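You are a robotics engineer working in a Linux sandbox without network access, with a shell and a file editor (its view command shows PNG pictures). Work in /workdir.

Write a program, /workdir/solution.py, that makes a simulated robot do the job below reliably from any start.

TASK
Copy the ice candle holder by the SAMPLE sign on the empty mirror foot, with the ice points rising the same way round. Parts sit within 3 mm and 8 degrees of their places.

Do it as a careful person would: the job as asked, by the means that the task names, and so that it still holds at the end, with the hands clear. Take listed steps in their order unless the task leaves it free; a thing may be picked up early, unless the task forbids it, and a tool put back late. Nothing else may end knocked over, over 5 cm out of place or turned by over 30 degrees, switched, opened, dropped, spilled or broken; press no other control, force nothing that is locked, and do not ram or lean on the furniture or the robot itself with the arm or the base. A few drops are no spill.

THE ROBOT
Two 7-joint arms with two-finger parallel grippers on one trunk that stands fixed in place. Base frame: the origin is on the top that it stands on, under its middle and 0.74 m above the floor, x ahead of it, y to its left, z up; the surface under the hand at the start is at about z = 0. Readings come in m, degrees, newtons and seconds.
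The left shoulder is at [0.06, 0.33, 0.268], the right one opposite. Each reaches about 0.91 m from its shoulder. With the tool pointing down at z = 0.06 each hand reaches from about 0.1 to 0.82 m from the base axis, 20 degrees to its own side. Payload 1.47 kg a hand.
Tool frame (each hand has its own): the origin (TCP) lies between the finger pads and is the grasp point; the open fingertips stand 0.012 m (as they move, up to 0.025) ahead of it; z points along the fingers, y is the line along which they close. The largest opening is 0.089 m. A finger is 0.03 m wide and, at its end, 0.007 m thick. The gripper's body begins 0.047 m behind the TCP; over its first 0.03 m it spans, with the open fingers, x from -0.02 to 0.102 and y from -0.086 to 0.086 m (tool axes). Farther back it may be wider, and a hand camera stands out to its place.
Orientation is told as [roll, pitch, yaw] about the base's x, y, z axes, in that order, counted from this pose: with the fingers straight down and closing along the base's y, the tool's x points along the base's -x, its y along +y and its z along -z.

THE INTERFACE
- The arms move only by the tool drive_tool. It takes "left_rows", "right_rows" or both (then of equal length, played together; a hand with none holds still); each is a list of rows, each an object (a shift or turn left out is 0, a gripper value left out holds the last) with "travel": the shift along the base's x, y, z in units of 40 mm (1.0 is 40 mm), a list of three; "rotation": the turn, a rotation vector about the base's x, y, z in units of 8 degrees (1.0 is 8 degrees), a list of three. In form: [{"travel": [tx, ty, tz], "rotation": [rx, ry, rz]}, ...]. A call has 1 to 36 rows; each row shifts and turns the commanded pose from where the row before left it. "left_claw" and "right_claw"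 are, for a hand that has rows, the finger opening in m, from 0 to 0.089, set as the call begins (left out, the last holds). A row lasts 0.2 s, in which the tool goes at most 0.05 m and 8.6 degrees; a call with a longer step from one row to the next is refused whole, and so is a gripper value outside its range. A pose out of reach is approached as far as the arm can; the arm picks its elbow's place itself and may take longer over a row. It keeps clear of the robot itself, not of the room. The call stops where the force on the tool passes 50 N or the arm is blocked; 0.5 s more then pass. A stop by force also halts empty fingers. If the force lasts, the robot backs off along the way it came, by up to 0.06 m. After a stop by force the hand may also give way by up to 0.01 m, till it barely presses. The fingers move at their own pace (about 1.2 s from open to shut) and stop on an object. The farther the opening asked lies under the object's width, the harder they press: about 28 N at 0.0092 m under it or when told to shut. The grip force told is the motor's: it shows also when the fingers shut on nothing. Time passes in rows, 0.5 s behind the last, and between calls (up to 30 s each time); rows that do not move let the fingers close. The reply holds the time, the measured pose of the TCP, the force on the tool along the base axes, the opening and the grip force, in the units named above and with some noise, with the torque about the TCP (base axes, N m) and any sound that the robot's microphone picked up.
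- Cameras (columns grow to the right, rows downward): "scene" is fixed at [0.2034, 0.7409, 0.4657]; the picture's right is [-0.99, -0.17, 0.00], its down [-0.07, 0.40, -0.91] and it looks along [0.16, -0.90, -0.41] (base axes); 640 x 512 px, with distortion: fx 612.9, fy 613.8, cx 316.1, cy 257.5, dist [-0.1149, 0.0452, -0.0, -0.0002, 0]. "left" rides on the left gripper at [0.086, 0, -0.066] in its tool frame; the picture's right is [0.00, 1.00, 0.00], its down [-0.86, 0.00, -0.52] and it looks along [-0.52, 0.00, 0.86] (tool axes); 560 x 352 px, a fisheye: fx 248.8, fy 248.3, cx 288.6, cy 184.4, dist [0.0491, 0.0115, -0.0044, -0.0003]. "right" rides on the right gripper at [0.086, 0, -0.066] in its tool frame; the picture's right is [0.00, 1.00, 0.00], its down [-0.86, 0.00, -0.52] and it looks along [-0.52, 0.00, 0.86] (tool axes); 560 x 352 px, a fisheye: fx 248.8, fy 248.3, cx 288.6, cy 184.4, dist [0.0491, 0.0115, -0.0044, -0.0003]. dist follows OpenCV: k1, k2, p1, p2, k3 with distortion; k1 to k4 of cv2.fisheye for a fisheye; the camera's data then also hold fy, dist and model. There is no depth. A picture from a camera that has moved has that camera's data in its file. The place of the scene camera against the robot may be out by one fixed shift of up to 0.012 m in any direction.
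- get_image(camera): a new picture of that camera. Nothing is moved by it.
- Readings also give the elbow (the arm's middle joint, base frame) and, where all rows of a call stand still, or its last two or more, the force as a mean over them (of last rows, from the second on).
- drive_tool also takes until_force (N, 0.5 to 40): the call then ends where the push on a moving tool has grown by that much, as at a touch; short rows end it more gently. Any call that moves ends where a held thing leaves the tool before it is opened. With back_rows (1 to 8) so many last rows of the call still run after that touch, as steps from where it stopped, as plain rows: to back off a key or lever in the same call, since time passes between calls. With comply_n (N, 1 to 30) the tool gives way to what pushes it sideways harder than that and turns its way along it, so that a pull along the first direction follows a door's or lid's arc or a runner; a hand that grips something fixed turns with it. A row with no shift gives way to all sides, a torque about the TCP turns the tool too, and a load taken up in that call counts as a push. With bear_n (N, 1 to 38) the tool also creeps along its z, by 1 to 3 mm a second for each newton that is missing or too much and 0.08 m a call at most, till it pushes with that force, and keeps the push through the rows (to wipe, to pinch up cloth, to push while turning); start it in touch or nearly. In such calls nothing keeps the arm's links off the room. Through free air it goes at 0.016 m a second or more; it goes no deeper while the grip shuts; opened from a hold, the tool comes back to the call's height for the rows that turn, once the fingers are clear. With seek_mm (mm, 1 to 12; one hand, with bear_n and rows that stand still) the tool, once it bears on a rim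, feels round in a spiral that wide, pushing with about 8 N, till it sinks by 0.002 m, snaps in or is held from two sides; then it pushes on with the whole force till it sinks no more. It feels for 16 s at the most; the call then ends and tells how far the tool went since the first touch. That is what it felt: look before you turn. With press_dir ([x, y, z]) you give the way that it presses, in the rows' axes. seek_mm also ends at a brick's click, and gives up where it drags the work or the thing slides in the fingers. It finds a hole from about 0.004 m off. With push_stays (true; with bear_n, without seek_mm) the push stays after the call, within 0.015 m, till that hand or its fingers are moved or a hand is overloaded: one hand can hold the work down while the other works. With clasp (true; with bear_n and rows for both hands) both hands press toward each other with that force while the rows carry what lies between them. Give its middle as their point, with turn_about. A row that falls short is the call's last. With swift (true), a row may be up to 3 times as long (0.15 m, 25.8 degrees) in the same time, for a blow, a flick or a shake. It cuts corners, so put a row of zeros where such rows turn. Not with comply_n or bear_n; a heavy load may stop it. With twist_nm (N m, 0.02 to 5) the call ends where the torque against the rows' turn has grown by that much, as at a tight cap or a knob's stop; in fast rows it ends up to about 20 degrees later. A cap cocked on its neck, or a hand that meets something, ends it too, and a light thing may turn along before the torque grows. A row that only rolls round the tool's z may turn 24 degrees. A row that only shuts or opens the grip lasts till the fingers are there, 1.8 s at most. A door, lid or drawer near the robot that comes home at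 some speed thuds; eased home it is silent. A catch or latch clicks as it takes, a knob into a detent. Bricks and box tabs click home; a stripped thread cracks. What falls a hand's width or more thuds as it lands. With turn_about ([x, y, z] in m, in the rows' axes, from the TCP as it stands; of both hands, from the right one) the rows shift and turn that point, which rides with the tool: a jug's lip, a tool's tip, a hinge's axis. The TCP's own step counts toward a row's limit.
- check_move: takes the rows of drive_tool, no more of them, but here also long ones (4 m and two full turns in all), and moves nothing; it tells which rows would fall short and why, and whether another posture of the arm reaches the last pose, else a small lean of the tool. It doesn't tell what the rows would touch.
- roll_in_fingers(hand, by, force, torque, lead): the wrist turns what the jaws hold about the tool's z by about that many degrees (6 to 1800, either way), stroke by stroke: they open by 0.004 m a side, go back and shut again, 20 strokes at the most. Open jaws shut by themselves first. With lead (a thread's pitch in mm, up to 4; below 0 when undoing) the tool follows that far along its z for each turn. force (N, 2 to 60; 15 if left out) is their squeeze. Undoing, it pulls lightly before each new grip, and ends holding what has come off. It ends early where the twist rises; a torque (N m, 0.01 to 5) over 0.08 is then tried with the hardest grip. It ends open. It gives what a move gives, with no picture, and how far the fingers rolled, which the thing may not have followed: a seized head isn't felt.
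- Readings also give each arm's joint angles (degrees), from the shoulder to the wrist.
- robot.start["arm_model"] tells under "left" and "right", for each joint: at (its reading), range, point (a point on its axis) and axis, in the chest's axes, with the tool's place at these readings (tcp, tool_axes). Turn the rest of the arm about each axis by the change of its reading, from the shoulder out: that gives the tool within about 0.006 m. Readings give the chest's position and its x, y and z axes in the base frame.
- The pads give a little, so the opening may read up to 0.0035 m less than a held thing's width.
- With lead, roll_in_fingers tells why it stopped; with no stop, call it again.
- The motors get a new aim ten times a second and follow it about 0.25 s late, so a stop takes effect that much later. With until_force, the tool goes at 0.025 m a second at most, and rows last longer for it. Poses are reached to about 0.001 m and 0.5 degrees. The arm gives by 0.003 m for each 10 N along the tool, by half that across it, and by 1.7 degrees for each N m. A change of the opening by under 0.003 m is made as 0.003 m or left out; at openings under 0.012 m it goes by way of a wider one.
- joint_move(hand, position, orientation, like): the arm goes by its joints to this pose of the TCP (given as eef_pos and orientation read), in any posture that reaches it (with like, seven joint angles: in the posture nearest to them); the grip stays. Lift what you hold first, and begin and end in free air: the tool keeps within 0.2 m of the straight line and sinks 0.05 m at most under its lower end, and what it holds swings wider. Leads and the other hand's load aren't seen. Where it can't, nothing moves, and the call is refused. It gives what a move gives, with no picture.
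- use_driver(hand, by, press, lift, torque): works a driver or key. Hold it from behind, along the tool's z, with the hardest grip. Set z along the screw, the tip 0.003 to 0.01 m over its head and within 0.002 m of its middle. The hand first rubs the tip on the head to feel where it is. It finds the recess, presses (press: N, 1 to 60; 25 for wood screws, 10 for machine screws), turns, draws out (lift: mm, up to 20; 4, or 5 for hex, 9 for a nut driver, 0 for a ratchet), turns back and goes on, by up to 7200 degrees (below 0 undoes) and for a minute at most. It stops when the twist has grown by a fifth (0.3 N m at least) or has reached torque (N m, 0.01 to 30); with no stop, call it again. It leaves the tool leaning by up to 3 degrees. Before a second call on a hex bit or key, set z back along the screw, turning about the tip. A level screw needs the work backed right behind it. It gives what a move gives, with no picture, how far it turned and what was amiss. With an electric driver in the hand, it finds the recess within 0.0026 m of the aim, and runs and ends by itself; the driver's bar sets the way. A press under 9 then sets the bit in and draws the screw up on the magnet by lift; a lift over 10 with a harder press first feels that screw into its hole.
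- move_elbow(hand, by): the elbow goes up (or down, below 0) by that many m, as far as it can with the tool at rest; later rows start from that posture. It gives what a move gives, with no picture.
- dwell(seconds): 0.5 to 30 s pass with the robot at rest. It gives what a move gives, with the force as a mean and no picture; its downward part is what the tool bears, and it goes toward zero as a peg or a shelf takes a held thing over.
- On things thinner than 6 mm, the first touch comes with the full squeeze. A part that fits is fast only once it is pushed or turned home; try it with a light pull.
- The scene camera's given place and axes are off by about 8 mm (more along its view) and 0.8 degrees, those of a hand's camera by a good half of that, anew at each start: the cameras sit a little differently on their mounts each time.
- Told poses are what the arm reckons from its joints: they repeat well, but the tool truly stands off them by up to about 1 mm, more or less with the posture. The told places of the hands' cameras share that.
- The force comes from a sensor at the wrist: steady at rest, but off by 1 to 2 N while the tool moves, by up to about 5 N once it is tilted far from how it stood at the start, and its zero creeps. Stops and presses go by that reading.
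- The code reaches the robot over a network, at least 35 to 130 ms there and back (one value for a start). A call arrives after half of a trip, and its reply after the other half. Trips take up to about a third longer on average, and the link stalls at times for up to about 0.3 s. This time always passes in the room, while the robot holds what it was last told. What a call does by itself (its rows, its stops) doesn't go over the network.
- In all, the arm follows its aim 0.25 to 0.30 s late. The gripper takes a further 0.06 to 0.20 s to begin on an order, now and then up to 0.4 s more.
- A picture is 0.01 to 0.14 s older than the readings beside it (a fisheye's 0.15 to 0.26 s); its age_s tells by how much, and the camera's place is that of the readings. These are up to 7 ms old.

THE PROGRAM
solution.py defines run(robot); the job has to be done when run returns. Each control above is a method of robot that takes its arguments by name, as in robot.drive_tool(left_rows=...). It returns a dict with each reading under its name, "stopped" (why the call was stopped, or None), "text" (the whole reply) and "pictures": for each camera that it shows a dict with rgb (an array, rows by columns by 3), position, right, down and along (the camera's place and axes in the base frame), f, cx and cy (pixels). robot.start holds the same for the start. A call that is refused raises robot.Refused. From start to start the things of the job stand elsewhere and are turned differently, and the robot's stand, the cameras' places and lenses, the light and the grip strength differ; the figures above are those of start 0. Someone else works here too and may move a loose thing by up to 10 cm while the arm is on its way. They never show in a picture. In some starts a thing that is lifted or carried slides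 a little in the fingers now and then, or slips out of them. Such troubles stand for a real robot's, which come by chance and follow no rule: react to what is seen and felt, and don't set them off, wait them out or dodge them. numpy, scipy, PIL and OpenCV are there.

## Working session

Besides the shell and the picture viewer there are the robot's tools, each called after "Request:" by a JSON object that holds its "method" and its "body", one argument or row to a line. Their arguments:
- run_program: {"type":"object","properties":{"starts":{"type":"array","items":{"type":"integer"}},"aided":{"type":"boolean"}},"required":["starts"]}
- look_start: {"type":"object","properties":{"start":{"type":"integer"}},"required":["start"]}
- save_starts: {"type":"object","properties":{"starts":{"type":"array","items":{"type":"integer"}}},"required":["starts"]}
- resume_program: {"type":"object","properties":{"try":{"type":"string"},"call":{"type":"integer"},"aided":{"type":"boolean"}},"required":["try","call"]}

Start 0 reads:
clock: 0.0
left_eef_pos: [0.4348, 0.1588, 0.2682]
left_orientation: [0.1, 0.0, 0.0]
left_wrist_force: [0.0, 0.0, 0.0]
left_wrist_torque: [0.0, 0.0, 0.0]
left_grip_width: 0.0889
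left_grip_force: 0.0
left_joint angles: [39.4, -12.7, -13.6, 123.4, -3.2, 69.1, -152.7]
left_elbow: [0.0559, 0.3491, 0.565]
right_eef_pos: [0.3545, -0.1669, 0.3383]
right_orientation: [0.0, 0.0, 0.0]
right_wrist_force: [0.0, 0.0, 0.0]
right_wrist_torque: [0.0, 0.0, 0.0]
right_grip_width: 0.0889
right_grip_force: 0.0
right_joint angles: [62.6, -31.2, -24.9, 124.6, -12.7, 84.4, -137.9]
right_elbow: [0.0281, -0.4389, 0.543]
chest position: [-0.0001, 0.0, 0.268]
chest axes: [[1.0, 0.0, 0.0], [0.0, 1.0, 0.0], [0.0, 0.0, 1.0]]
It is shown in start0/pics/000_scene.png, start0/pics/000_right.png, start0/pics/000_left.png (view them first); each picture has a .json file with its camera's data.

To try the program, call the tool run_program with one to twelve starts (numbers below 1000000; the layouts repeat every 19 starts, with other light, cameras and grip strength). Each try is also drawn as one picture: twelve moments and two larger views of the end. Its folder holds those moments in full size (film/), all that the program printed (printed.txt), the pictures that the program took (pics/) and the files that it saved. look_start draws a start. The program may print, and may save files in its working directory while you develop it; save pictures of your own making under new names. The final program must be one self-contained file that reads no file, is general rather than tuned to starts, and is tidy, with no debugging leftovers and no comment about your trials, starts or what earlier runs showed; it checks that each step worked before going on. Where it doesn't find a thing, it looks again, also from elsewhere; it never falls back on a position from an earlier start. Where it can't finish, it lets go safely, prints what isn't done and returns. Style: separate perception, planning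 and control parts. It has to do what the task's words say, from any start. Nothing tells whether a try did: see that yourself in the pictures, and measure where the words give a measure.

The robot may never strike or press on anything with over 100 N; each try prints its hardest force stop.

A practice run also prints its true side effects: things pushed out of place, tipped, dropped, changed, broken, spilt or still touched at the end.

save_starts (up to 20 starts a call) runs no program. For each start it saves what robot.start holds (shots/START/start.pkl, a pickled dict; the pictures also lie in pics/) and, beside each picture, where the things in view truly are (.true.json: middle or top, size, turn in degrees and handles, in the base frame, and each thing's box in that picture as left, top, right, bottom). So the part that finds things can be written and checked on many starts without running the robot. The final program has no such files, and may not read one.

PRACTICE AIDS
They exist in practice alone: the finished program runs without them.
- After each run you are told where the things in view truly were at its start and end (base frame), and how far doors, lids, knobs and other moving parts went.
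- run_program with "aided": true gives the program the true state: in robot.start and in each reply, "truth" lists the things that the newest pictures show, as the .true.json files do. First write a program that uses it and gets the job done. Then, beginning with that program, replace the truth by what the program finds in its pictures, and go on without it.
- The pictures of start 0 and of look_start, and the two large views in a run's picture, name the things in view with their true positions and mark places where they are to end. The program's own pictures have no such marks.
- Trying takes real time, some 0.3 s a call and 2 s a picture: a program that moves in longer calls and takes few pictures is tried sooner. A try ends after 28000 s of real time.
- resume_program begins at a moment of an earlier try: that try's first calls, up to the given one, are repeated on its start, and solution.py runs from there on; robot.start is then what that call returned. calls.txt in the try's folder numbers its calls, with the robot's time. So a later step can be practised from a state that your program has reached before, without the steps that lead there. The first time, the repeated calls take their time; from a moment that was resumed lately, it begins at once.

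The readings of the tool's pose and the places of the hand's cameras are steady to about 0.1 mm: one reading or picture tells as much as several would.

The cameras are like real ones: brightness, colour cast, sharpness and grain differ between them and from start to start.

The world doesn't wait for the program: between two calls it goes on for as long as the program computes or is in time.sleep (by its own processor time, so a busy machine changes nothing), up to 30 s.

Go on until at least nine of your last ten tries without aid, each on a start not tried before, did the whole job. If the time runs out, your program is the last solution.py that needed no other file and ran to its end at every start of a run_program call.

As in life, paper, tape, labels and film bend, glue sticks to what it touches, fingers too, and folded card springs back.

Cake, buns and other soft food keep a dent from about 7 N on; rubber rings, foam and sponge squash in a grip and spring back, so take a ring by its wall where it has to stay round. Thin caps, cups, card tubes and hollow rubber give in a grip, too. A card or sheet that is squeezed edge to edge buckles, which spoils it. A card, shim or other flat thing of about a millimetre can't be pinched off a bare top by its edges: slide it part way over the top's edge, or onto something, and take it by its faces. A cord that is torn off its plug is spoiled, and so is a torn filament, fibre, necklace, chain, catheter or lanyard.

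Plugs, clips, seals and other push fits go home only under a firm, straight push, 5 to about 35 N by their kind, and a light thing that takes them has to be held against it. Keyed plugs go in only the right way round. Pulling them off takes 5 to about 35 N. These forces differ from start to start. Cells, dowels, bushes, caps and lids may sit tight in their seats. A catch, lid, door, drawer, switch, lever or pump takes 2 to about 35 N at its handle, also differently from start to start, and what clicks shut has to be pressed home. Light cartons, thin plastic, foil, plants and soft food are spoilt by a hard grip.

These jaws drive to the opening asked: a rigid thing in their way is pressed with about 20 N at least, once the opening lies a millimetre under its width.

```bash
cd /workdir; ls -laR . | head -50; cat start0/pics/*.json; nproc; python3 -c "import cv2, scipy, numpy; print(cv2.__version__, scipy.__version__, numpy.__version__)"; pip list 2>/dev/null
```

```text
.:
total 16
drwxr-xr-x  4 agent agent 4096 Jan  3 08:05 .
drwxr-xr-x 22 root  root  4096 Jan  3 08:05 ..
drwxr-xr-x  2 agent agent 4096 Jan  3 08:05 pics
drwxr-xr-x  3 agent agent 4096 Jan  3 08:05 start0

./pics:
total 8
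drwxr-xr-x 2 agent agent 4096 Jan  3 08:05 .
drwxr-xr-x 4 agent agent 4096 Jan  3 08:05 ..

./start0:
total 12
drwxr-xr-x 3 agent agent 4096 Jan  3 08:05 .
drwxr-xr-x 4 agent agent 4096 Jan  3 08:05 ..
drwxr-xr-x 2 agent agent 4096 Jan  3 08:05 pics

./start0/pics:
total 1072
drwxr-xr-x 2 agent agent   4096 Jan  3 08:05 .
drwxr-xr-x 3 agent agent   4096 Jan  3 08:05 ..
-rw-r--r-- 1 agent agent    273 Jan  1  1970 000_left.json
-rw-r--r-- 1 agent agent 323903 Jan  1  1970 000_left.png
-rw-r--r-- 1 agent agent    272 Jan  1  1970 000_right.json
-rw-r--r-- 1 agent agent 320145 Jan  1  1970 000_right.png
-rw-r--r-- 1 agent agent    276 Jan  1  1970 000_scene.json
-rw-r--r-- 1 agent agent 425214 Jan  1  1970 000_scene.png
{"position": [0.3481, 0.1579, 0.3351], "right": [0.0015, 1.0, 0.0001], "down": [0.8553, -0.0014, 0.5182], "along": [0.5182, -0.0007, -0.8553], "f": 248.8, "cx": 288.6, "cy": 184.4, "fy": 248.3, "dist": [0.0491, 0.0115, -0.0044, -0.0003], "model": "fisheye", "age_s": 0.226}{"position": [0.2675, -0.167, 0.4048], "right": [0.0004, 1.0, -0.0017], "down": [0.8549, 0.0005, 0.5187], "along": [0.5187, -0.0016, -0.8549], "f": 248.8, "cx": 288.6, "cy": 184.4, "fy": 248.3, "dist": [0.0491, 0.0115, -0.0044, -0.0003], "model": "fisheye", "age_s": 0.25}{"position": [0.2034, 0.7409, 0.4657], "right": [-0.9854, -0.1702, 0.0], "down": [-0.0699, 0.4049, -0.9117], "along": [0.1552, -0.8984, -0.4109], "f": 612.9, "cx": 316.1, "cy": 257.5, "fy": 613.8, "dist": [-0.1149, 0.0452, -0.0, -0.0002, 0], "model": "radial", "age_s": 0.105}2
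4.12.0 1.16.1 2.3.5
```

View /workdir/start0/pics/000_scene.png

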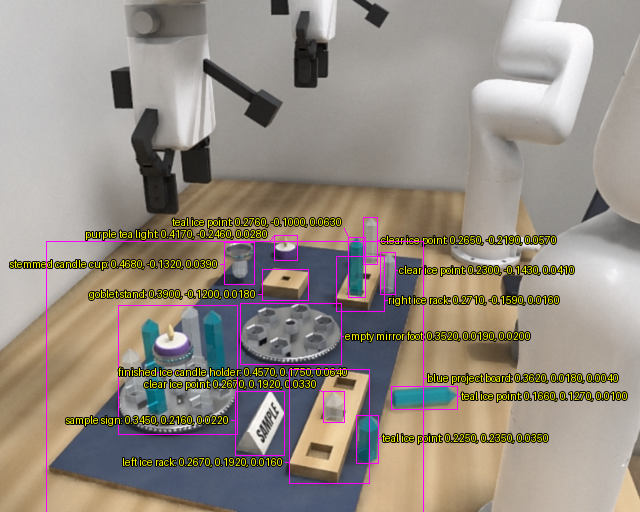

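View /workdir/start0/pics/000_right.png

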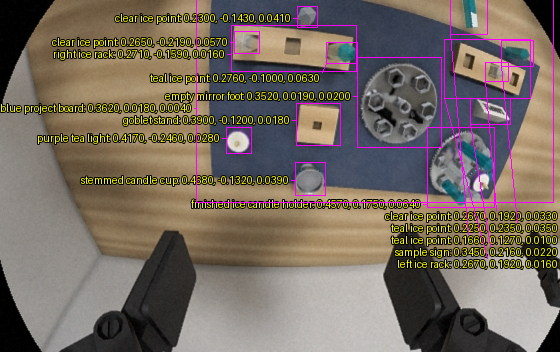

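View /workdir/start0/pics/000_left.png

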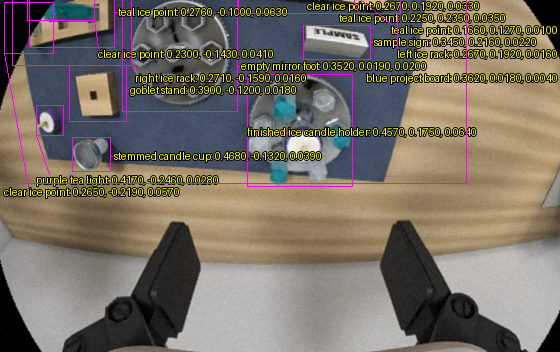

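Request:
{"method": "save_starts", "body": {
  "starts": [0,1,2,3,4,5,6,7,8,9,10,11,12,13,14,15,16,17,18]
}}

```text
shots/0: start.pkl, pics/000_scene.true.json, pics/000_right.true.json, pics/000_left.true.json
shots/1: start.pkl, pics/000_scene.true.json, pics/000_right.true.json, pics/000_left.true.json
shots/2: start.pkl, pics/000_scene.true.json, pics/000_right.true.json, pics/000_left.true.json
shots/3: start.pkl, pics/000_scene.true.json, pics/000_right.true.json, pics/000_left.true.json
shots/4: start.pkl, pics/000_scene.true.json, pics/000_right.true.json, pics/000_left.true.json
shots/5: start.pkl, pics/000_scene.true.json, pics/000_right.true.json, pics/000_left.true.json
shots/6: start.pkl, pics/000_scene.true.json, pics/000_right.true.json, pics/000_left.true.json
shots/7: start.pkl, pics/000_scene.true.json, pics/000_right.true.json, pics/000_left.true.json
shots/8: start.pkl, pics/000_scene.true.json, pics/000_right.true.json, pics/000_left.true.json
shots/9: start.pkl, pics/000_scene.true.json, pics/000_right.true.json, pics/000_left.true.json
shots/10: start.pkl, pics/000_scene.true.json, pics/000_right.true.json, pics/000_left.true.json
shots/11: start.pkl, pics/000_scene.true.json, pics/000_right.true.json, pics/000_left.true.json
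shots/12: start.pkl, pics/000_scene.true.json, pics/000_right.true.json, pics/000_left.true.json
shots/13: start.pkl, pics/000_scene.true.json, pics/000_right.true.json, pics/000_left.true.json
shots/14: start.pkl, pics/000_scene.true.json, pics/000_right.true.json, pics/000_left.true.json
shots/15: start.pkl, pics/000_scene.true.json, pics/000_right.true.json, pics/000_left.true.json
shots/16: start.pkl, pics/000_scene.true.json, pics/000_right.true.json, pics/000_left.true.json
shots/17: start.pkl, pics/000_scene.true.json, pics/000_right.true.json, pics/000_left.true.json
shots/18: start.pkl, pics/000_scene.true.json, pics/000_right.true.json, pics/000_left.true.json
```

```bash
cd /workdir; ls shots/0/pics; cat shots/0/pics/000_scene.true.json; echo; python3 -c "
import pickle
d=pickle.load(open('shots/0/start.pkl','rb'))
for k,v in d.items():
    if k!='pictures': print(k,repr(v))
for k,v in d['pictures'].items():
    print(k,{a:(b if a!='rgb' else b.shape) for a,b in v.items()})
"
```

```text
000_left.json
000_left.png
000_left.true.json
000_right.json
000_right.png
000_right.true.json
000_scene.json
000_scene.png
000_scene.true.json
{"time_s": 0.0, "things": [{"name": "empty mirror foot", "centre": [0.352, 0.019, 0.02], "size": [0.136, 0.136, 0.024], "yaw": -95.0, "tilt": 0, "foot_top_z": [0.008, 0.033], "box": [240, 303, 341, 364]}, {"name": "stemmed candle cup", "centre": [0.468, -0.132, 0.039], "size": [0.045, 0.045, 0.061], "yaw": -71.0, "tilt": 0, "foot_top_z": [0.008, 0.069], "box": [224, 242, 254, 284]}, {"name": "purple tea light", "centre": [0.417, -0.246, 0.028], "size": [0.038, 0.038, 0.039], "yaw": 95.0, "tilt": 0, "foot_top_z": [0.008, 0.047], "box": [274, 235, 297, 260]}, {"name": "clear ice point", "centre": [0.267, 0.192, 0.033], "size": [0.02, 0.023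, 0.042], "yaw": -95.0, "tilt": 0, "foot_top_z": [0.012, 0.054], "box": [323, 391, 344, 422]}, {"name": "teal ice point", "centre": [0.225, 0.235, 0.035], "size": [0.02, 0.023, 0.054], "yaw": -48.0, "tilt": 0, "foot_top_z": [0.008, 0.062], "box": [356, 415, 378, 463]}, {"name": "clear ice point", "centre": [0.23, -0.143, 0.041], "size": [0.02, 0.023, 0.066], "yaw": 133.0, "tilt": 0, "foot_top_z": [0.008, 0.074], "box": [380, 252, 395, 294]}, {"name": "teal ice point", "centre": [0.166, 0.127, 0.01], "size": [0.02, 0.023, 0.078], "yaw": 82.0, "tilt": 90, "foot_top_z": [0.0, 0.02], "box": [391, 386, 457, 409]}, {"name": "clear ice point", "centre": [0.265, -0.219, 0.057], "size": [0.02, 0.023, 0.09], "yaw": -95.0, "tilt": 0, "foot_top_z": [0.012, 0.102], "box": [363, 217, 377, 264]}, {"name": "teal ice point", "centre": [0.276, -0.1, 0.063], "size": [0.02, 0.023, 0.102], "yaw": -95.0, "tilt": 0, "foot_top_z": [0.012, 0.114], "box": [348, 237, 365, 297]}, {"name": "finished ice candle holder", "centre": [0.457, 0.175, 0.064], "size": [0.136, 0.136, 0.113], "yaw": -95.0, "tilt": 0, "foot_top_z": [0.008, 0.121], "box": [118, 305, 237, 434]}, {"name": "sample sign", "centre": [0.345, 0.216, 0.022], "size": [0.072, 0.032, 0.028], "yaw": -95.0, "tilt": 0, "foot_top_z": [0.008, 0.036], "box": [235, 391, 284, 455]}, {"name": "left ice rack", "centre": [0.267, 0.192, 0.016], "size": [0.17, 0.05, 0.015], "yaw": -95.0, "tilt": 0, "foot_top_z": [0.008, 0.023], "box": [289, 369, 369, 483]}, {"name": "blue project board", "centre": [0.362, 0.018, 0.004], "size": [0.62, 0.32, 0.008], "yaw": -95.0, "tilt": 0, "foot_top_z": [0.0, 0.008], "box": [46, 241, 423, 524]}, {"name": "goblet stand", "centre": [0.39, -0.12, 0.018], "size": [0.06, 0.06, 0.02], "yaw": -95.0, "tilt": 0, "foot_top_z": [0.008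, 0.028], "box": [262, 269, 308, 300]}, {"name": "right ice rack", "centre": [0.271, -0.159, 0.016], "size": [0.17, 0.05, 0.015], "yaw": -95.0, "tilt": 0, "foot_top_z": [0.008, 0.023], "box": [336, 256, 384, 311]}]}
stopped None
text 'clock: 0.0\nleft_eef_pos: [0.4348, 0.1588, 0.2682]\nleft_orientation: [0.1, 0.0, 0.0]\nleft_wrist_force: [0.0, 0.0, 0.0]\nleft_wrist_torque: [0.0, 0.0, 0.0]\nleft_grip_width: 0.0889\nleft_grip_force: 0.0\nleft_joint angles: [39.4, -12.7, -13.6, 123.4, -3.2, 69.1, -152.7]\nleft_elbow: [0.0559, 0.3491, 0.565]\nright_eef_pos: [0.3545, -0.1669, 0.3383]\nright_orientation: [0.0, 0.0, 0.0]\nright_wrist_force: [0.0, 0.0, 0.0]\nright_wrist_torque: [0.0, 0.0, 0.0]\nright_grip_width: 0.0889\nright_grip_force: 0.0\nright_joint angles: [62.6, -31.2, -24.9, 124.6, -12.7, 84.4, -137.9]\nright_elbow: [0.0281, -0.4389, 0.543]\nchest position: [-0.0001, 0.0, 0.268]\nchest axes: [[1.0, 0.0, 0.0], [0.0, 1.0, 0.0], [0.0, 0.0, 1.0]]'
clock 0.0
left_eef_pos [0.4348, 0.1588, 0.2682]
left_orientation [0.1, 0.0, 0.0]
left_wrist_force [0.0, 0.0, 0.0]
left_wrist_torque [0.0, 0.0, 0.0]
left_grip_width 0.0889
left_grip_force 0.0
left_joint angles [39.4, -12.7, -13.6, 123.4, -3.2, 69.1, -152.7]
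left_elbow [0.0559, 0.3491, 0.565]
right_eef_pos [0.3545, -0.1669, 0.3383]
right_orientation [0.0, 0.0, 0.0]
right_wrist_force [0.0, 0.0, 0.0]
right_wrist_torque [0.0, 0.0, 0.0]
right_grip_width 0.0889
right_grip_force 0.0
right_joint angles [62.6, -31.2, -24.9, 124.6, -12.7, 84.4, -137.9]
right_elbow [0.0281, -0.4389, 0.543]
chest position [-0.0001, 0.0, 0.268]
chest axes [[1.0, 0.0, 0.0], [0.0, 1.0, 0.0], [0.0, 0.0, 1.0]]
arm_model {'left': {'at': [39.42, -12.74, -13.6, 123.35, -3.23, 69.1, -152.7], 'range': [[-175.0, 175.0], [-116.0, 118.0], [-175.0, 175.0], [-3.0, 181.0], [-175.0, 175.0], [-95.0, 178.0], [-175.0, 175.0]], 'point': [[0.06, 0.33, 0.0], [0.06, 0.33, 0.0], [0.0101, 0.371, 0.2858], [0.0564, 0.349, 0.2971], [0.3672, 0.1935, 0.247], [0.3672, 0.1935, 0.247], [0.4348, 0.1587, 0.15]], 'axis': [[0.0, 0.0, -1.0], [0.635, 0.7725, 0.0], [0.1704, -0.1401, -0.9754], [0.4401, 0.8965, -0.0518], [-0.8301, 0.4282, 0.3572], [0.4587, 0.8886, 0.0008], [0.0, -0.0009, 1.0]], 'slides': [False, False, False, False, False, False, False], 'tcp': [0.4348, 0.1588, 0.0002], 'tool_axes': [[-1.0, 0.0001, 0.0], [0.0001, 1.0, 0.0009], [0.0, 0.0009, -1.0]]}, 'right': {'at': [62.57, -31.24, -24.92, 124.56, -12.74, 84.4, -137.87], 'range': [[-175.0, 175.0], [-116.0, 118.0], [-175.0, 175.0], [-3.0, 181.0], [-175.0, 175.0], [-95.0, 178.0], [-175.0, 175.0]], 'point': [[0.06, -0.33, 0.0], [0.06, -0.33, 0.0], [-0.01, -0.4649, 0.2506], [0.0284, -0.4389, 0.2753], [0.2979, -0.2177, 0.317], [0.2979, -0.2177, 0.317], [0.3543, -0.1668, 0.22]], 'axis': [[0.0, 0.0, 1.0], [-0.8876, 0.4606, 0.0], [-0.2389, -0.4603, 0.855], [-0.6391, 0.7375, 0.2185], [0.7376, 0.6681, -0.0977], [-0.6714, 0.7411, -0.001], [0.0006, -0.0009, -1.0]], 'slides': [False, False, False, False, False, False, False], 'tcp': [0.3544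, -0.1669, 0.0702], 'tool_axes': [[-1.0, -0.0009, -0.0006], [-0.0009, 1.0, -0.0009], [0.0006, -0.0009, -1.0]]}}
scene {'position': array([0.2034, 0.7409, 0.4657]), 'right': array([-0.9854, -0.1702,  0.    ]), 'down': array([-0.0699,  0.4049, -0.9117]), 'along': array([ 0.1552, -0.8984, -0.4109]), 'f': 612.9, 'cx': 316.1, 'cy': 257.5, 'fy': 613.8, 'dist': array([-0.1149,  0.0452, -0.    , -0.0002,  0.    ]), 'model': 'radial', 'age_s': 0.105, 'rgb': (512, 640, 3)}
right {'position': array([ 0.2675, -0.167 ,  0.4048]), 'right': array([ 4.0e-04,  1.0e+00, -1.7e-03]), 'down': array([8.549e-01, 5.000e-04, 5.187e-01]), 'along': array([ 0.5187, -0.0016, -0.8549]), 'f': 248.8, 'cx': 288.6, 'cy': 184.4, 'fy': 248.3, 'dist': array([ 0.0491,  0.0115, -0.0044, -0.0003]), 'model': 'fisheye', 'age_s': 0.25, 'rgb': (352, 560, 3)}
left {'position': array([0.3481, 0.1579, 0.3351]), 'right': array([1.5e-03, 1.0e+00, 1.0e-04]), 'down': array([ 0.8553, -0.0014,  0.5182]), 'along': array([ 5.182e-01, -7.000e-04, -8.553e-01]), 'f': 248.8, 'cx': 288.6, 'cy': 184.4, 'fy': 248.3, 'dist': array([ 0.0491,  0.0115, -0.0044, -0.0003]), 'model': 'fisheye', 'age_s': 0.226, 'rgb': (352, 560, 3)}
```

```bash
cd /workdir; python3 -c "
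import json,pickle
for s in range(19):
    seen={}
    for c in ['scene','left','right']:
        for t in json.load(open(f'shots/{s}/pics/000_{c}.true.json'))['things']:
            seen[(t['name'],tuple(t['centre']))]=t
    d=pickle.load(open(f'shots/{s}/start.pkl','rb'))
    print('---',s,d['left_eef_pos'],d['right_eef_pos'],d['pictures']['scene']['position'],d['pictures']['scene']['along'], d['chest position'])
    for t in seen.values():
        if 'ice point' in t['name']: print('  ',t['name'][:5],t['centre'],t['size'][2],t['yaw'],t['tilt'],t['foot_top_z'][0])
        elif 'rack' in t['name'] or 'sign' in t['name'] or 'stand' in t['name']: pass
        else: print('  ',t['name'][:14],t['centre'],t['size'] if s<3 or 'cup' in t['name'] else '',t['yaw'],t['tilt'],t['foot_top_z'])
"
```

```text
--- 0 [0.4348, 0.1588, 0.2682] [0.3545, -0.1669, 0.3383] [0.2034 0.7409 0.4657] [ 0.1552 -0.8984 -0.4109] [-0.0001, 0.0, 0.268]
   empty mirror f [0.352, 0.019, 0.02] [0.136, 0.136, 0.024] -95.0 0 [0.008, 0.033]
   stemmed candle [0.468, -0.132, 0.039] [0.045, 0.045, 0.061] -71.0 0 [0.008, 0.069]
   purple tea lig [0.417, -0.246, 0.028] [0.038, 0.038, 0.039] 95.0 0 [0.008, 0.047]
   clear [0.267, 0.192, 0.033] 0.042 -95.0 0 0.012
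   teal  [0.225, 0.235, 0.035] 0.054 -48.0 0 0.008
   clear [0.23, -0.143, 0.041] 0.066 133.0 0 0.008
   teal  [0.166, 0.127, 0.01] 0.078 82.0 90 0.0
   clear [0.265, -0.219, 0.057] 0.09 -95.0 0 0.012
   teal  [0.276, -0.1, 0.063] 0.102 -95.0 0 0.012
   finished ice c [0.457, 0.175, 0.064] [0.136, 0.136, 0.113] -95.0 0 [0.008, 0.121]
   blue project b [0.362, 0.018, 0.004] [0.62, 0.32, 0.008] -95.0 0 [0.0, 0.008]
--- 1 [0.3807, 0.0924, 0.2944] [0.4795, -0.2501, 0.2474] [0.1512 0.7961 0.4599] [ 0.1971 -0.8901 -0.411 ] [0.0001, 0.0, 0.268]
   empty mirror f [0.362, -0.04, 0.02] [0.136, 0.136, 0.024] -91.0 0 [0.008, 0.033]
   stemmed candle [0.506, -0.217, 0.039] [0.045, 0.045, 0.061] -167.0 0 [0.008, 0.069]
   purple tea lig [0.361, -0.304, 0.028] [0.038, 0.038, 0.039] -178.0 0 [0.008, 0.047]
   clear [0.176, 0.2, 0.021] 0.042 -152.0 0 0.0
   teal  [0.297, 0.304, 0.01] 0.054 -69.0 90 0.0
   clear [0.219, -0.204, 0.041] 0.066 56.0 0 0.008
   teal  [0.163, 0.088, 0.039] 0.078 132.0 0 0.0
   clear [0.294, -0.285, 0.057] 0.09 -91.0 0 0.012
   teal  [0.295, -0.165, 0.063] 0.102 -91.0 0 0.012
   finished ice c [0.454, 0.124, 0.064] [0.136, 0.136, 0.113] -91.0 0 [0.008, 0.121]
   blue project b [0.372, -0.041, 0.004] [0.62, 0.32, 0.008] -91.0 0 [0.0, 0.008]
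--- 2 [0.5366, 0.003, 0.2555] [0.4721, -0.4532, 0.2677] [0.2658 0.6868 0.5046] [-0.0889 -0.8996 -0.4275] [-0.0, -0.0001, 0.2681]
   empty mirror f [0.325, -0.096, 0.02] [0.136, 0.136, 0.024] -89.0 0 [0.008, 0.033]
   stemmed candle [0.442, -0.139, 0.039] [0.045, 0.045, 0.061] -177.0 0 [0.008, 0.069]
   purple tea lig [0.433, -0.307, 0.028] [0.038, 0.038, 0.039] -104.0 0 [0.008, 0.047]
   clear [0.145, 0.068, 0.01] 0.042 122.0 90 0.0
   teal  [0.145, 0.103, 0.01] 0.054 -82.0 90 -0.005
   clear [0.154, -0.291, 0.033] 0.066 -178.0 0 0.0
   teal  [0.144, -0.017, 0.039] 0.078 -180.0 0 0.0
   clear [0.264, -0.342, 0.057] 0.09 -89.0 0 0.012
   teal  [0.262, -0.222, 0.063] 0.102 -89.0 0 0.012
   finished ice c [0.413, 0.07, 0.064] [0.136, 0.136, 0.113] -89.0 0 [0.008, 0.121]
   blue project b [0.335, -0.096, 0.004] [0.62, 0.32, 0.008] -89.0 0 [0.0, 0.008]
--- 3 [0.4191, 0.1966, 0.2976] [0.4179, -0.1992, 0.2854] [0.1254 0.0423 1.0297] [ 0.114  -0.015  -0.9934] [0.0, -0.0001, 0.2679]
   empty mirror f [0.363, 0.015, 0.02]  -90.0 0 [0.008, 0.033]
   stemmed candle [0.365, -0.214, 0.039] [0.045, 0.045, 0.061] 98.0 0 [0.008, 0.069]
   purple tea lig [0.482, -0.243, 0.028]  -142.0 0 [0.008, 0.047]
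   clear [0.194, 0.119, 0.021] 0.042 -3.0 0 0.0
   teal  [0.196, 0.255, 0.027] 0.054 131.0 0 0.0
   clear [0.201, -0.136, 0.033] 0.066 173.0 0 0.0
   teal  [0.264, 0.078, 0.047] 0.078 -156.0 0 0.008
   clear [0.298, -0.23, 0.057] 0.09 -90.0 0 0.012
   teal  [0.298, -0.11, 0.063] 0.102 -90.0 0 0.012
   finished ice c [0.453, 0.18, 0.064]  -90.0 0 [0.008, 0.121]
   blue project b [0.373, 0.015, 0.004]  -90.0 0 [0.0, 0.008]
--- 4 [0.4071, 0.2218, 0.2577] [0.4422, -0.1353, 0.286] [0.4845 0.8174 0.4062] [-0.2886 -0.8945 -0.3413] [-0.0001, -0.0001, 0.2682]
   empty mirror f [0.363, 0.013, 0.02]  -89.0 0 [0.008, 0.033]
   stemmed candle [0.406, -0.254, 0.039] [0.045, 0.045, 0.061] 162.0 0 [0.008, 0.069]
   purple tea lig [0.496, -0.242, 0.028]  53.0 0 [0.008, 0.047]
   clear [0.304, 0.136, 0.029] 0.042 -13.0 0 0.008
   teal  [0.277, 0.314, 0.035] 0.054 -116.0 0 0.008
   clear [0.224, -0.157, 0.041] 0.066 3.0 0 0.008
   teal  [0.221, 0.114, 0.047] 0.078 -19.0 0 0.008
   clear [0.301, -0.233, 0.057] 0.09 -89.0 0 0.012
   teal  [0.299, -0.113, 0.063] 0.102 -89.0 0 0.012
   finished ice c [0.451, 0.179, 0.064]  -89.0 0 [0.008, 0.121]
   blue project b [0.373, 0.013, 0.004]  -89.0 0 [0.0, 0.008]
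--- 5 [0.3485, 0.1783, 0.3441] [0.3705, -0.1268, 0.3092] [0.5792 0.7214 0.4723] [-0.3781 -0.8362 -0.3972] [0.0001, 0.0001, 0.268]
   empty mirror f [0.405, -0.014, 0.02]  87.0 0 [0.008, 0.033]
   stemmed candle [0.464, -0.29, 0.039] [0.045, 0.045, 0.061] -57.0 0 [0.008, 0.069]
   purple tea lig [0.511, -0.131, 0.028]  -126.0 0 [0.008, 0.047]
   clear [0.177, 0.153, 0.01] 0.042 101.0 90 -0.005
   teal  [0.241, 0.284, 0.035] 0.054 135.0 0 0.008
   clear [0.227, -0.201, 0.041] 0.066 168.0 0 0.008
   teal  [0.223, 0.075, 0.047] 0.078 -49.0 0 0.008
   clear [0.315, -0.267, 0.057] 0.09 -87.0 0 0.012
   teal  [0.308, -0.147, 0.063] 0.102 -87.0 0 0.012
   finished ice c [0.446, 0.151, 0.064]  -87.0 0 [0.008, 0.121]
   blue project b [0.376, -0.018, 0.004]  -87.0 0 [0.0, 0.008]
--- 6 [0.3805, 0.0929, 0.3286] [0.3503, -0.1743, 0.3367] [0.5226 0.7544 0.4305] [-0.4473 -0.825  -0.3454] [0.0, -0.0002, 0.2681]
   empty mirror f [0.324, -0.02, 0.02]  -89.0 0 [0.008, 0.033]
   stemmed candle [0.336, -0.279, 0.039] [0.045, 0.045, 0.061] 1.0 0 [0.008, 0.069]
   purple tea lig [0.456, -0.289, 0.028]  -78.0 0 [0.008, 0.047]
   clear [0.142, 0.109, 0.021] 0.042 -87.0 0 0.0
   teal  [0.118, 0.218, 0.027] 0.054 97.0 0 0.0
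   clear [0.214, -0.162, 0.041] 0.066 10.0 0 0.008
   teal  [0.157, 0.016, 0.039] 0.078 -102.0 0 0.0
   clear [0.261, -0.266, 0.057] 0.09 -89.0 0 0.012
   teal  [0.26, -0.146, 0.063] 0.102 -89.0 0 0.012
   finished ice c [0.412, 0.146, 0.064]  -89.0 0 [0.008, 0.121]
   blue project b [0.334, -0.02, 0.004]  -89.0 0 [0.0, 0.008]
--- 7 [0.4126, 0.21, 0.2888] [0.4448, -0.1265, 0.2767] [0.366  0.8189 0.4151] [-0.131  -0.9339 -0.3328] [-0.0001, 0.0, 0.268]
   empty mirror f [0.364, 0.022, 0.02]  -90.0 0 [0.008, 0.033]
   stemmed candle [0.388, -0.271, 0.039] [0.045, 0.045, 0.061] -115.0 0 [0.008, 0.069]
   purple tea lig [0.478, -0.269, 0.028]  20.0 0 [0.008, 0.047]
   clear [0.181, 0.173, 0.021] 0.042 47.0 0 0.0
   teal  [0.245, 0.297, 0.035] 0.054 103.0 0 0.008
   clear [0.233, -0.167, 0.041] 0.066 46.0 0 0.008
   teal  [0.25, 0.079, 0.047] 0.078 103.0 0 0.008
   clear [0.299, -0.223, 0.057] 0.09 -90.0 0 0.012
   teal  [0.299, -0.103, 0.063] 0.102 -90.0 0 0.012
   finished ice c [0.454, 0.187, 0.064]  -90.0 0 [0.008, 0.121]
   blue project b [0.374, 0.022, 0.004]  -90.0 0 [0.0, 0.008]
--- 8 [0.4492, 0.1132, 0.2539] [0.3958, -0.241, 0.3308] [0.4529 0.7264 0.4102] [-0.2365 -0.9199 -0.3128] [-0.0001, 0.0001, 0.2679]
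   empty mirror f [0.315, -0.056, 0.02]  -91.0 0 [0.008, 0.033]
   stemmed candle [0.389, -0.353, 0.039] [0.045, 0.045, 0.061] 31.0 0 [0.008, 0.069]
   purple tea lig [0.453, -0.152, 0.028]  -170.0 0 [0.008, 0.047]
   clear [0.17, 0.072, 0.029] 0.042 -107.0 0 0.008
   teal  [0.157, 0.199, 0.027] 0.054 -116.0 0 0.0
   clear [0.118, -0.223, 0.01] 0.066 88.0 90 -0.005
   teal  [0.124, 0.003, 0.039] 0.078 116.0 0 0.0
   clear [0.244, -0.299, 0.057] 0.09 -91.0 0 0.012
   teal  [0.247, -0.179, 0.063] 0.102 -91.0 0 0.012
   finished ice c [0.409, 0.107, 0.064]  -91.0 0 [0.008, 0.121]
   blue project b [0.325, -0.056, 0.004]  -91.0 0 [0.0, 0.008]
--- 9 [0.3861, 0.0658, 0.2925] [0.4415, -0.2557, 0.2458] [0.1116 0.7297 0.5002] [ 0.2491 -0.8549 -0.4551] [-0.0, 0.0001, 0.268]
   empty mirror f [0.37, -0.094, 0.02]  -90.0 0 [0.008, 0.033]
   stemmed candle [0.409, -0.33, 0.039] [0.045, 0.045, 0.061] 105.0 0 [0.008, 0.069]
   purple tea lig [0.475, -0.135, 0.028]  94.0 0 [0.008, 0.047]
   clear [0.195, 0.117, 0.021] 0.042 54.0 0 0.0
   teal  [0.182, 0.145, 0.01] 0.054 99.0 90 -0.005
   clear [0.254, -0.259, 0.041] 0.066 95.0 0 0.008
   teal  [0.221, 0.047, 0.047] 0.078 -12.0 0 0.008
   clear [0.306, -0.339, 0.057] 0.09 -90.0 0 0.012
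   teal  [0.306, -0.219, 0.063] 0.102 -90.0 0 0.012
   finished ice c [0.459, 0.072, 0.064]  -90.0 0 [0.008, 0.121]
   blue project b [0.38, -0.093, 0.004]  -90.0 0 [0.0, 0.008]
--- 10 [0.4158, 0.2031, 0.2642] [0.3726, -0.1178, 0.3165] [0.1076 0.7875 0.4533] [ 0.11   -0.9154 -0.3873] [-0.0001, -0.0, 0.268]
   empty mirror f [0.363, 0.015, 0.02]  -90.0 0 [0.008, 0.033]
   stemmed candle [0.445, -0.302, 0.031] [0.045, 0.045, 0.061] 148.0 0 [0.0, 0.061]
   purple tea lig [0.387, -0.215, 0.028]  -15.0 0 [0.008, 0.047]
   clear [0.184, 0.217, 0.021] 0.042 44.0 0 0.0
   teal  [0.171, 0.268, 0.027] 0.054 48.0 0 0.0
   clear [0.225, -0.156, 0.041] 0.066 -130.0 0 0.008
   teal  [0.188, 0.113, 0.039] 0.078 -62.0 0 0.0
   clear [0.298, -0.23, 0.057] 0.09 -90.0 0 0.012
   teal  [0.298, -0.11, 0.063] 0.102 -90.0 0 0.012
   finished ice c [0.453, 0.18, 0.064]  -90.0 0 [0.008, 0.121]
   blue project b [0.373, 0.015, 0.004]  -90.0 0 [0.0, 0.008]
--- 11 [0.3659, 0.1399, 0.3434] [0.4277, -0.1769, 0.2836] [0.3947 0.8066 0.4352] [-0.1058 -0.9229 -0.3703] [0.0, 0.0, 0.2679]
   empty mirror f [0.369, 0.003, 0.02]  -90.0 0 [0.008, 0.033]
   stemmed candle [0.477, -0.257, 0.039] [0.045, 0.045, 0.061] 82.0 0 [0.008, 0.069]
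   purple tea lig [0.382, -0.268, 0.028]  102.0 0 [0.008, 0.047]
   clear [0.204, 0.179, 0.021] 0.042 27.0 0 0.0
   teal  [0.177, 0.275, 0.027] 0.054 70.0 0 0.0
   clear [0.261, -0.161, 0.041] 0.066 -157.0 0 0.008
   teal  [0.165, 0.097, 0.039] 0.078 -1.0 0 0.0
   clear [0.302, -0.242, 0.057] 0.09 -90.0 0 0.012
   teal  [0.303, -0.122, 0.063] 0.102 -90.0 0 0.012
   finished ice c [0.461, 0.167, 0.064]  -90.0 0 [0.008, 0.121]
   blue project b [0.379, 0.003, 0.004]  -90.0 0 [0.0, 0.008]
--- 12 [0.4441, 0.1302, 0.258] [0.3517, -0.1728, 0.3273] [0.3812 0.7502 0.4986] [-0.1245 -0.9021 -0.4133] [0.0001, 0.0001, 0.2681]
   empty mirror f [0.37, -0.065, 0.02]  -87.0 0 [0.008, 0.033]
   stemmed candle [0.482, -0.33, 0.039] [0.045, 0.045, 0.061] 118.0 0 [0.008, 0.069]
   purple tea lig [0.496, -0.211, 0.028]  78.0 0 [0.008, 0.047]
   clear [0.171, 0.1, 0.01] 0.042 53.0 90 0.0
   teal  [0.161, 0.178, 0.01] 0.054 -53.0 90 0.0
   clear [0.185, -0.31, 0.01] 0.066 98.0 90 -0.005
   teal  [0.324, 0.029, 0.047] 0.078 -75.0 0 0.008
   clear [0.318, -0.314, 0.057] 0.09 -87.0 0 0.012
   teal  [0.312, -0.194, 0.063] 0.102 -87.0 0 0.012
   finished ice c [0.451, 0.104, 0.064]  -87.0 0 [0.008, 0.121]
   blue project b [0.38, -0.065, 0.004]  -87.0 0 [0.0, 0.008]
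--- 13 [0.3706, 0.1258, 0.3236] [0.4034, -0.2278, 0.3193] [0.5456 0.6973 0.4835] [-0.3519 -0.8222 -0.4474] [-0.0001, -0.0001, 0.2681]
   empty mirror f [0.363, 0.015, 0.02]  -90.0 0 [0.008, 0.033]
   stemmed candle [0.481, -0.158, 0.039] [0.045, 0.045, 0.061] 121.0 0 [0.008, 0.069]
   purple tea lig [0.392, -0.233, 0.028]  170.0 0 [0.008, 0.047]
   clear [0.225, 0.137, 0.029] 0.042 162.0 0 0.008
   teal  [0.177, 0.226, 0.027] 0.054 -11.0 0 0.0
   clear [0.249, -0.157, 0.041] 0.066 141.0 0 0.008
   teal  [0.215, 0.032, 0.047] 0.078 -7.0 0 0.008
   clear [0.298, -0.23, 0.057] 0.09 -90.0 0 0.012
   teal  [0.298, -0.11, 0.063] 0.102 -90.0 0 0.012
   finished ice c [0.453, 0.18, 0.064]  -90.0 0 [0.008, 0.121]
   blue project b [0.373, 0.015, 0.004]  -90.0 0 [0.0, 0.008]
--- 14 [0.4234, 0.1874, 0.264] [0.3707, -0.1257, 0.3316] [0.4676 0.7069 0.3898] [-0.2781 -0.8981 -0.3407] [0.0, 0.0002, 0.2679]
   empty mirror f [0.359, -0.005, 0.02]  -88.0 0 [0.008, 0.033]
   stemmed candle [0.371, -0.142, 0.039] [0.045, 0.045, 0.061] 17.0 0 [0.008, 0.069]
   purple tea lig [0.466, 0.002, 0.028]  13.0 0 [0.008, 0.047]
   clear [0.21, 0.15, 0.029] 0.042 55.0 0 0.008
   teal  [0.172, 0.225, 0.01] 0.054 -179.0 90 0.0
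   clear [0.3, -0.192, 0.045] 0.066 -88.0 0 0.012
   teal  [0.295, 0.094, 0.047] 0.078 -78.0 0 0.008
   clear [0.302, -0.252, 0.057] 0.09 -88.0 0 0.012
   teal  [0.299, -0.132, 0.063] 0.102 -88.0 0 0.012
   finished ice c [0.444, 0.163, 0.064]  -88.0 0 [0.008, 0.121]
   blue project b [0.369, -0.005, 0.004]  -88.0 0 [0.0, 0.008]
--- 15 [0.3784, 0.1025, 0.2992] [0.4033, -0.2279, 0.2838] [0.6149 0.5815 0.6121] [-0.4262 -0.6774 -0.5995] [-0.0001, 0.0, 0.268]
   empty mirror f [0.375, 0.002, 0.02]  -88.0 0 [0.008, 0.033]
   stemmed candle [0.481, -0.203, 0.039] [0.045, 0.045, 0.061] -139.0 0 [0.008, 0.069]
   purple tea lig [0.405, -0.265, 0.028]  -30.0 0 [0.008, 0.047]
   clear [0.189, 0.154, 0.021] 0.042 81.0 0 0.0
   teal  [0.193, 0.223, 0.027] 0.054 121.0 0 0.0
   clear [0.206, -0.165, 0.033] 0.066 41.0 0 0.0
   teal  [0.174, 0.113, 0.01] 0.078 -103.0 90 -0.005
   clear [0.317, -0.245, 0.057] 0.09 -88.0 0 0.012
   teal  [0.314, -0.125, 0.063] 0.102 -88.0 0 0.012
   finished ice c [0.46, 0.169, 0.064]  -88.0 0 [0.008, 0.121]
   blue project b [0.385, 0.002, 0.004]  -88.0 0 [0.0, 0.008]
--- 16 [0.4163, 0.2026, 0.2725] [0.3759, -0.1089, 0.2975] [ 0.0324 -0.0435  0.9851] [ 0.2447  0.0434 -0.9686] [0.0, 0.0001, 0.2679]
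   empty mirror f [0.358, 0.029, 0.02]  -91.0 0 [0.008, 0.033]
   stemmed candle [0.473, -0.221, 0.039] [0.045, 0.045, 0.061] -128.0 0 [0.008, 0.069]
   purple tea lig [0.352, -0.247, 0.028]  -110.0 0 [0.008, 0.047]
   clear [0.26, 0.196, 0.033] 0.042 -91.0 0 0.012
   teal  [0.308, 0.284, 0.035] 0.054 -94.0 0 0.008
   clear [0.291, -0.155, 0.045] 0.066 -91.0 0 0.012
   teal  [0.229, 0.076, 0.047] 0.078 -114.0 0 0.008
   clear [0.29, -0.215, 0.057] 0.09 -91.0 0 0.012
   teal  [0.291, -0.095, 0.063] 0.102 -91.0 0 0.012
   finished ice c [0.45, 0.193, 0.064]  -91.0 0 [0.008, 0.121]
   blue project b [0.368, 0.029, 0.004]  -91.0 0 [0.0, 0.008]
--- 17 [0.4233, 0.1873, 0.2871] [0.3612, -0.1515, 0.3264] [0.1917 1.1234 0.5858] [ 0.1039 -0.9153 -0.3891] [0.0, 0.0001, 0.2682]
   empty mirror f [0.354, 0.025, 0.02]  -89.0 0 [0.008, 0.033]
   stemmed candle [0.501, -0.155, 0.039] [0.045, 0.045, 0.061] -169.0 0 [0.008, 0.069]
   purple tea lig [0.392, -0.295, 0.025]  -76.0 22 [-0.002, 0.051]
   clear [0.215, 0.196, 0.029] 0.042 162.0 0 0.008
   teal  [0.26, 0.325, 0.035] 0.054 -137.0 0 0.008
   clear [0.234, -0.128, 0.041] 0.066 76.0 0 0.008
   teal  [0.212, 0.132, 0.047] 0.078 37.0 0 0.008
   clear [0.292, -0.22, 0.057] 0.09 -89.0 0 0.012
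   teal  [0.29, -0.1, 0.063] 0.102 -89.0 0 0.012
   finished ice c [0.442, 0.191, 0.064]  -89.0 0 [0.008, 0.121]
   blue project b [0.364, 0.026, 0.004]  -89.0 0 [0.0, 0.008]
--- 18 [0.4131, 0.208, 0.2718] [0.4218, -0.1926, 0.2656] [0.2094 0.8147 0.4536] [-0.0867 -0.9341 -0.3463] [-0.0001, -0.0, 0.2679]
   empty mirror f [0.323, -0.018, 0.02]  -88.0 0 [0.008, 0.033]
   stemmed candle [0.467, -0.263, 0.039] [0.045, 0.045, 0.061] -71.0 0 [0.008, 0.069]
   purple tea lig [0.461, -0.192, 0.028]  118.0 0 [0.008, 0.047]
   clear [0.141, 0.176, 0.021] 0.042 136.0 0 0.0
   teal  [0.139, 0.242, 0.027] 0.054 -130.0 0 0.0
   clear [0.191, -0.234, 0.041] 0.066 37.0 0 0.008
   teal  [0.174, 0.108, 0.047] 0.078 49.0 0 0.008
   clear [0.265, -0.265, 0.057] 0.09 -88.0 0 0.012
   teal  [0.262, -0.145, 0.063] 0.102 -88.0 0 0.012
   finished ice c [0.408, 0.149, 0.064]  -88.0 0 [0.008, 0.121]
   blue project b [0.333, -0.018, 0.004]  -88.0 0 [0.0, 0.008]
```

```bash
cd /workdir; mkdir -p v; python3 -c "
import cv2,numpy as np
for g in range(2):
    ims=[cv2.imread(f'shots/{s}/pics/000_scene.png') for s in range(g*9+1,g*9+10)]
    cv2.imwrite(f'v/m{g}.png',np.vstack([np.hstack(ims[i*3:i*3+3]) for i in range(3)]))
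im=cv2.imread('shots/0/pics/000_scene.png')[200:500,90:470]
cv2.imwrite('v/a.png',cv2.resize(im,None,fx=4,fy=4,interpolation=cv2.INTER_CUBIC))
"
```

```text
(no output)
```

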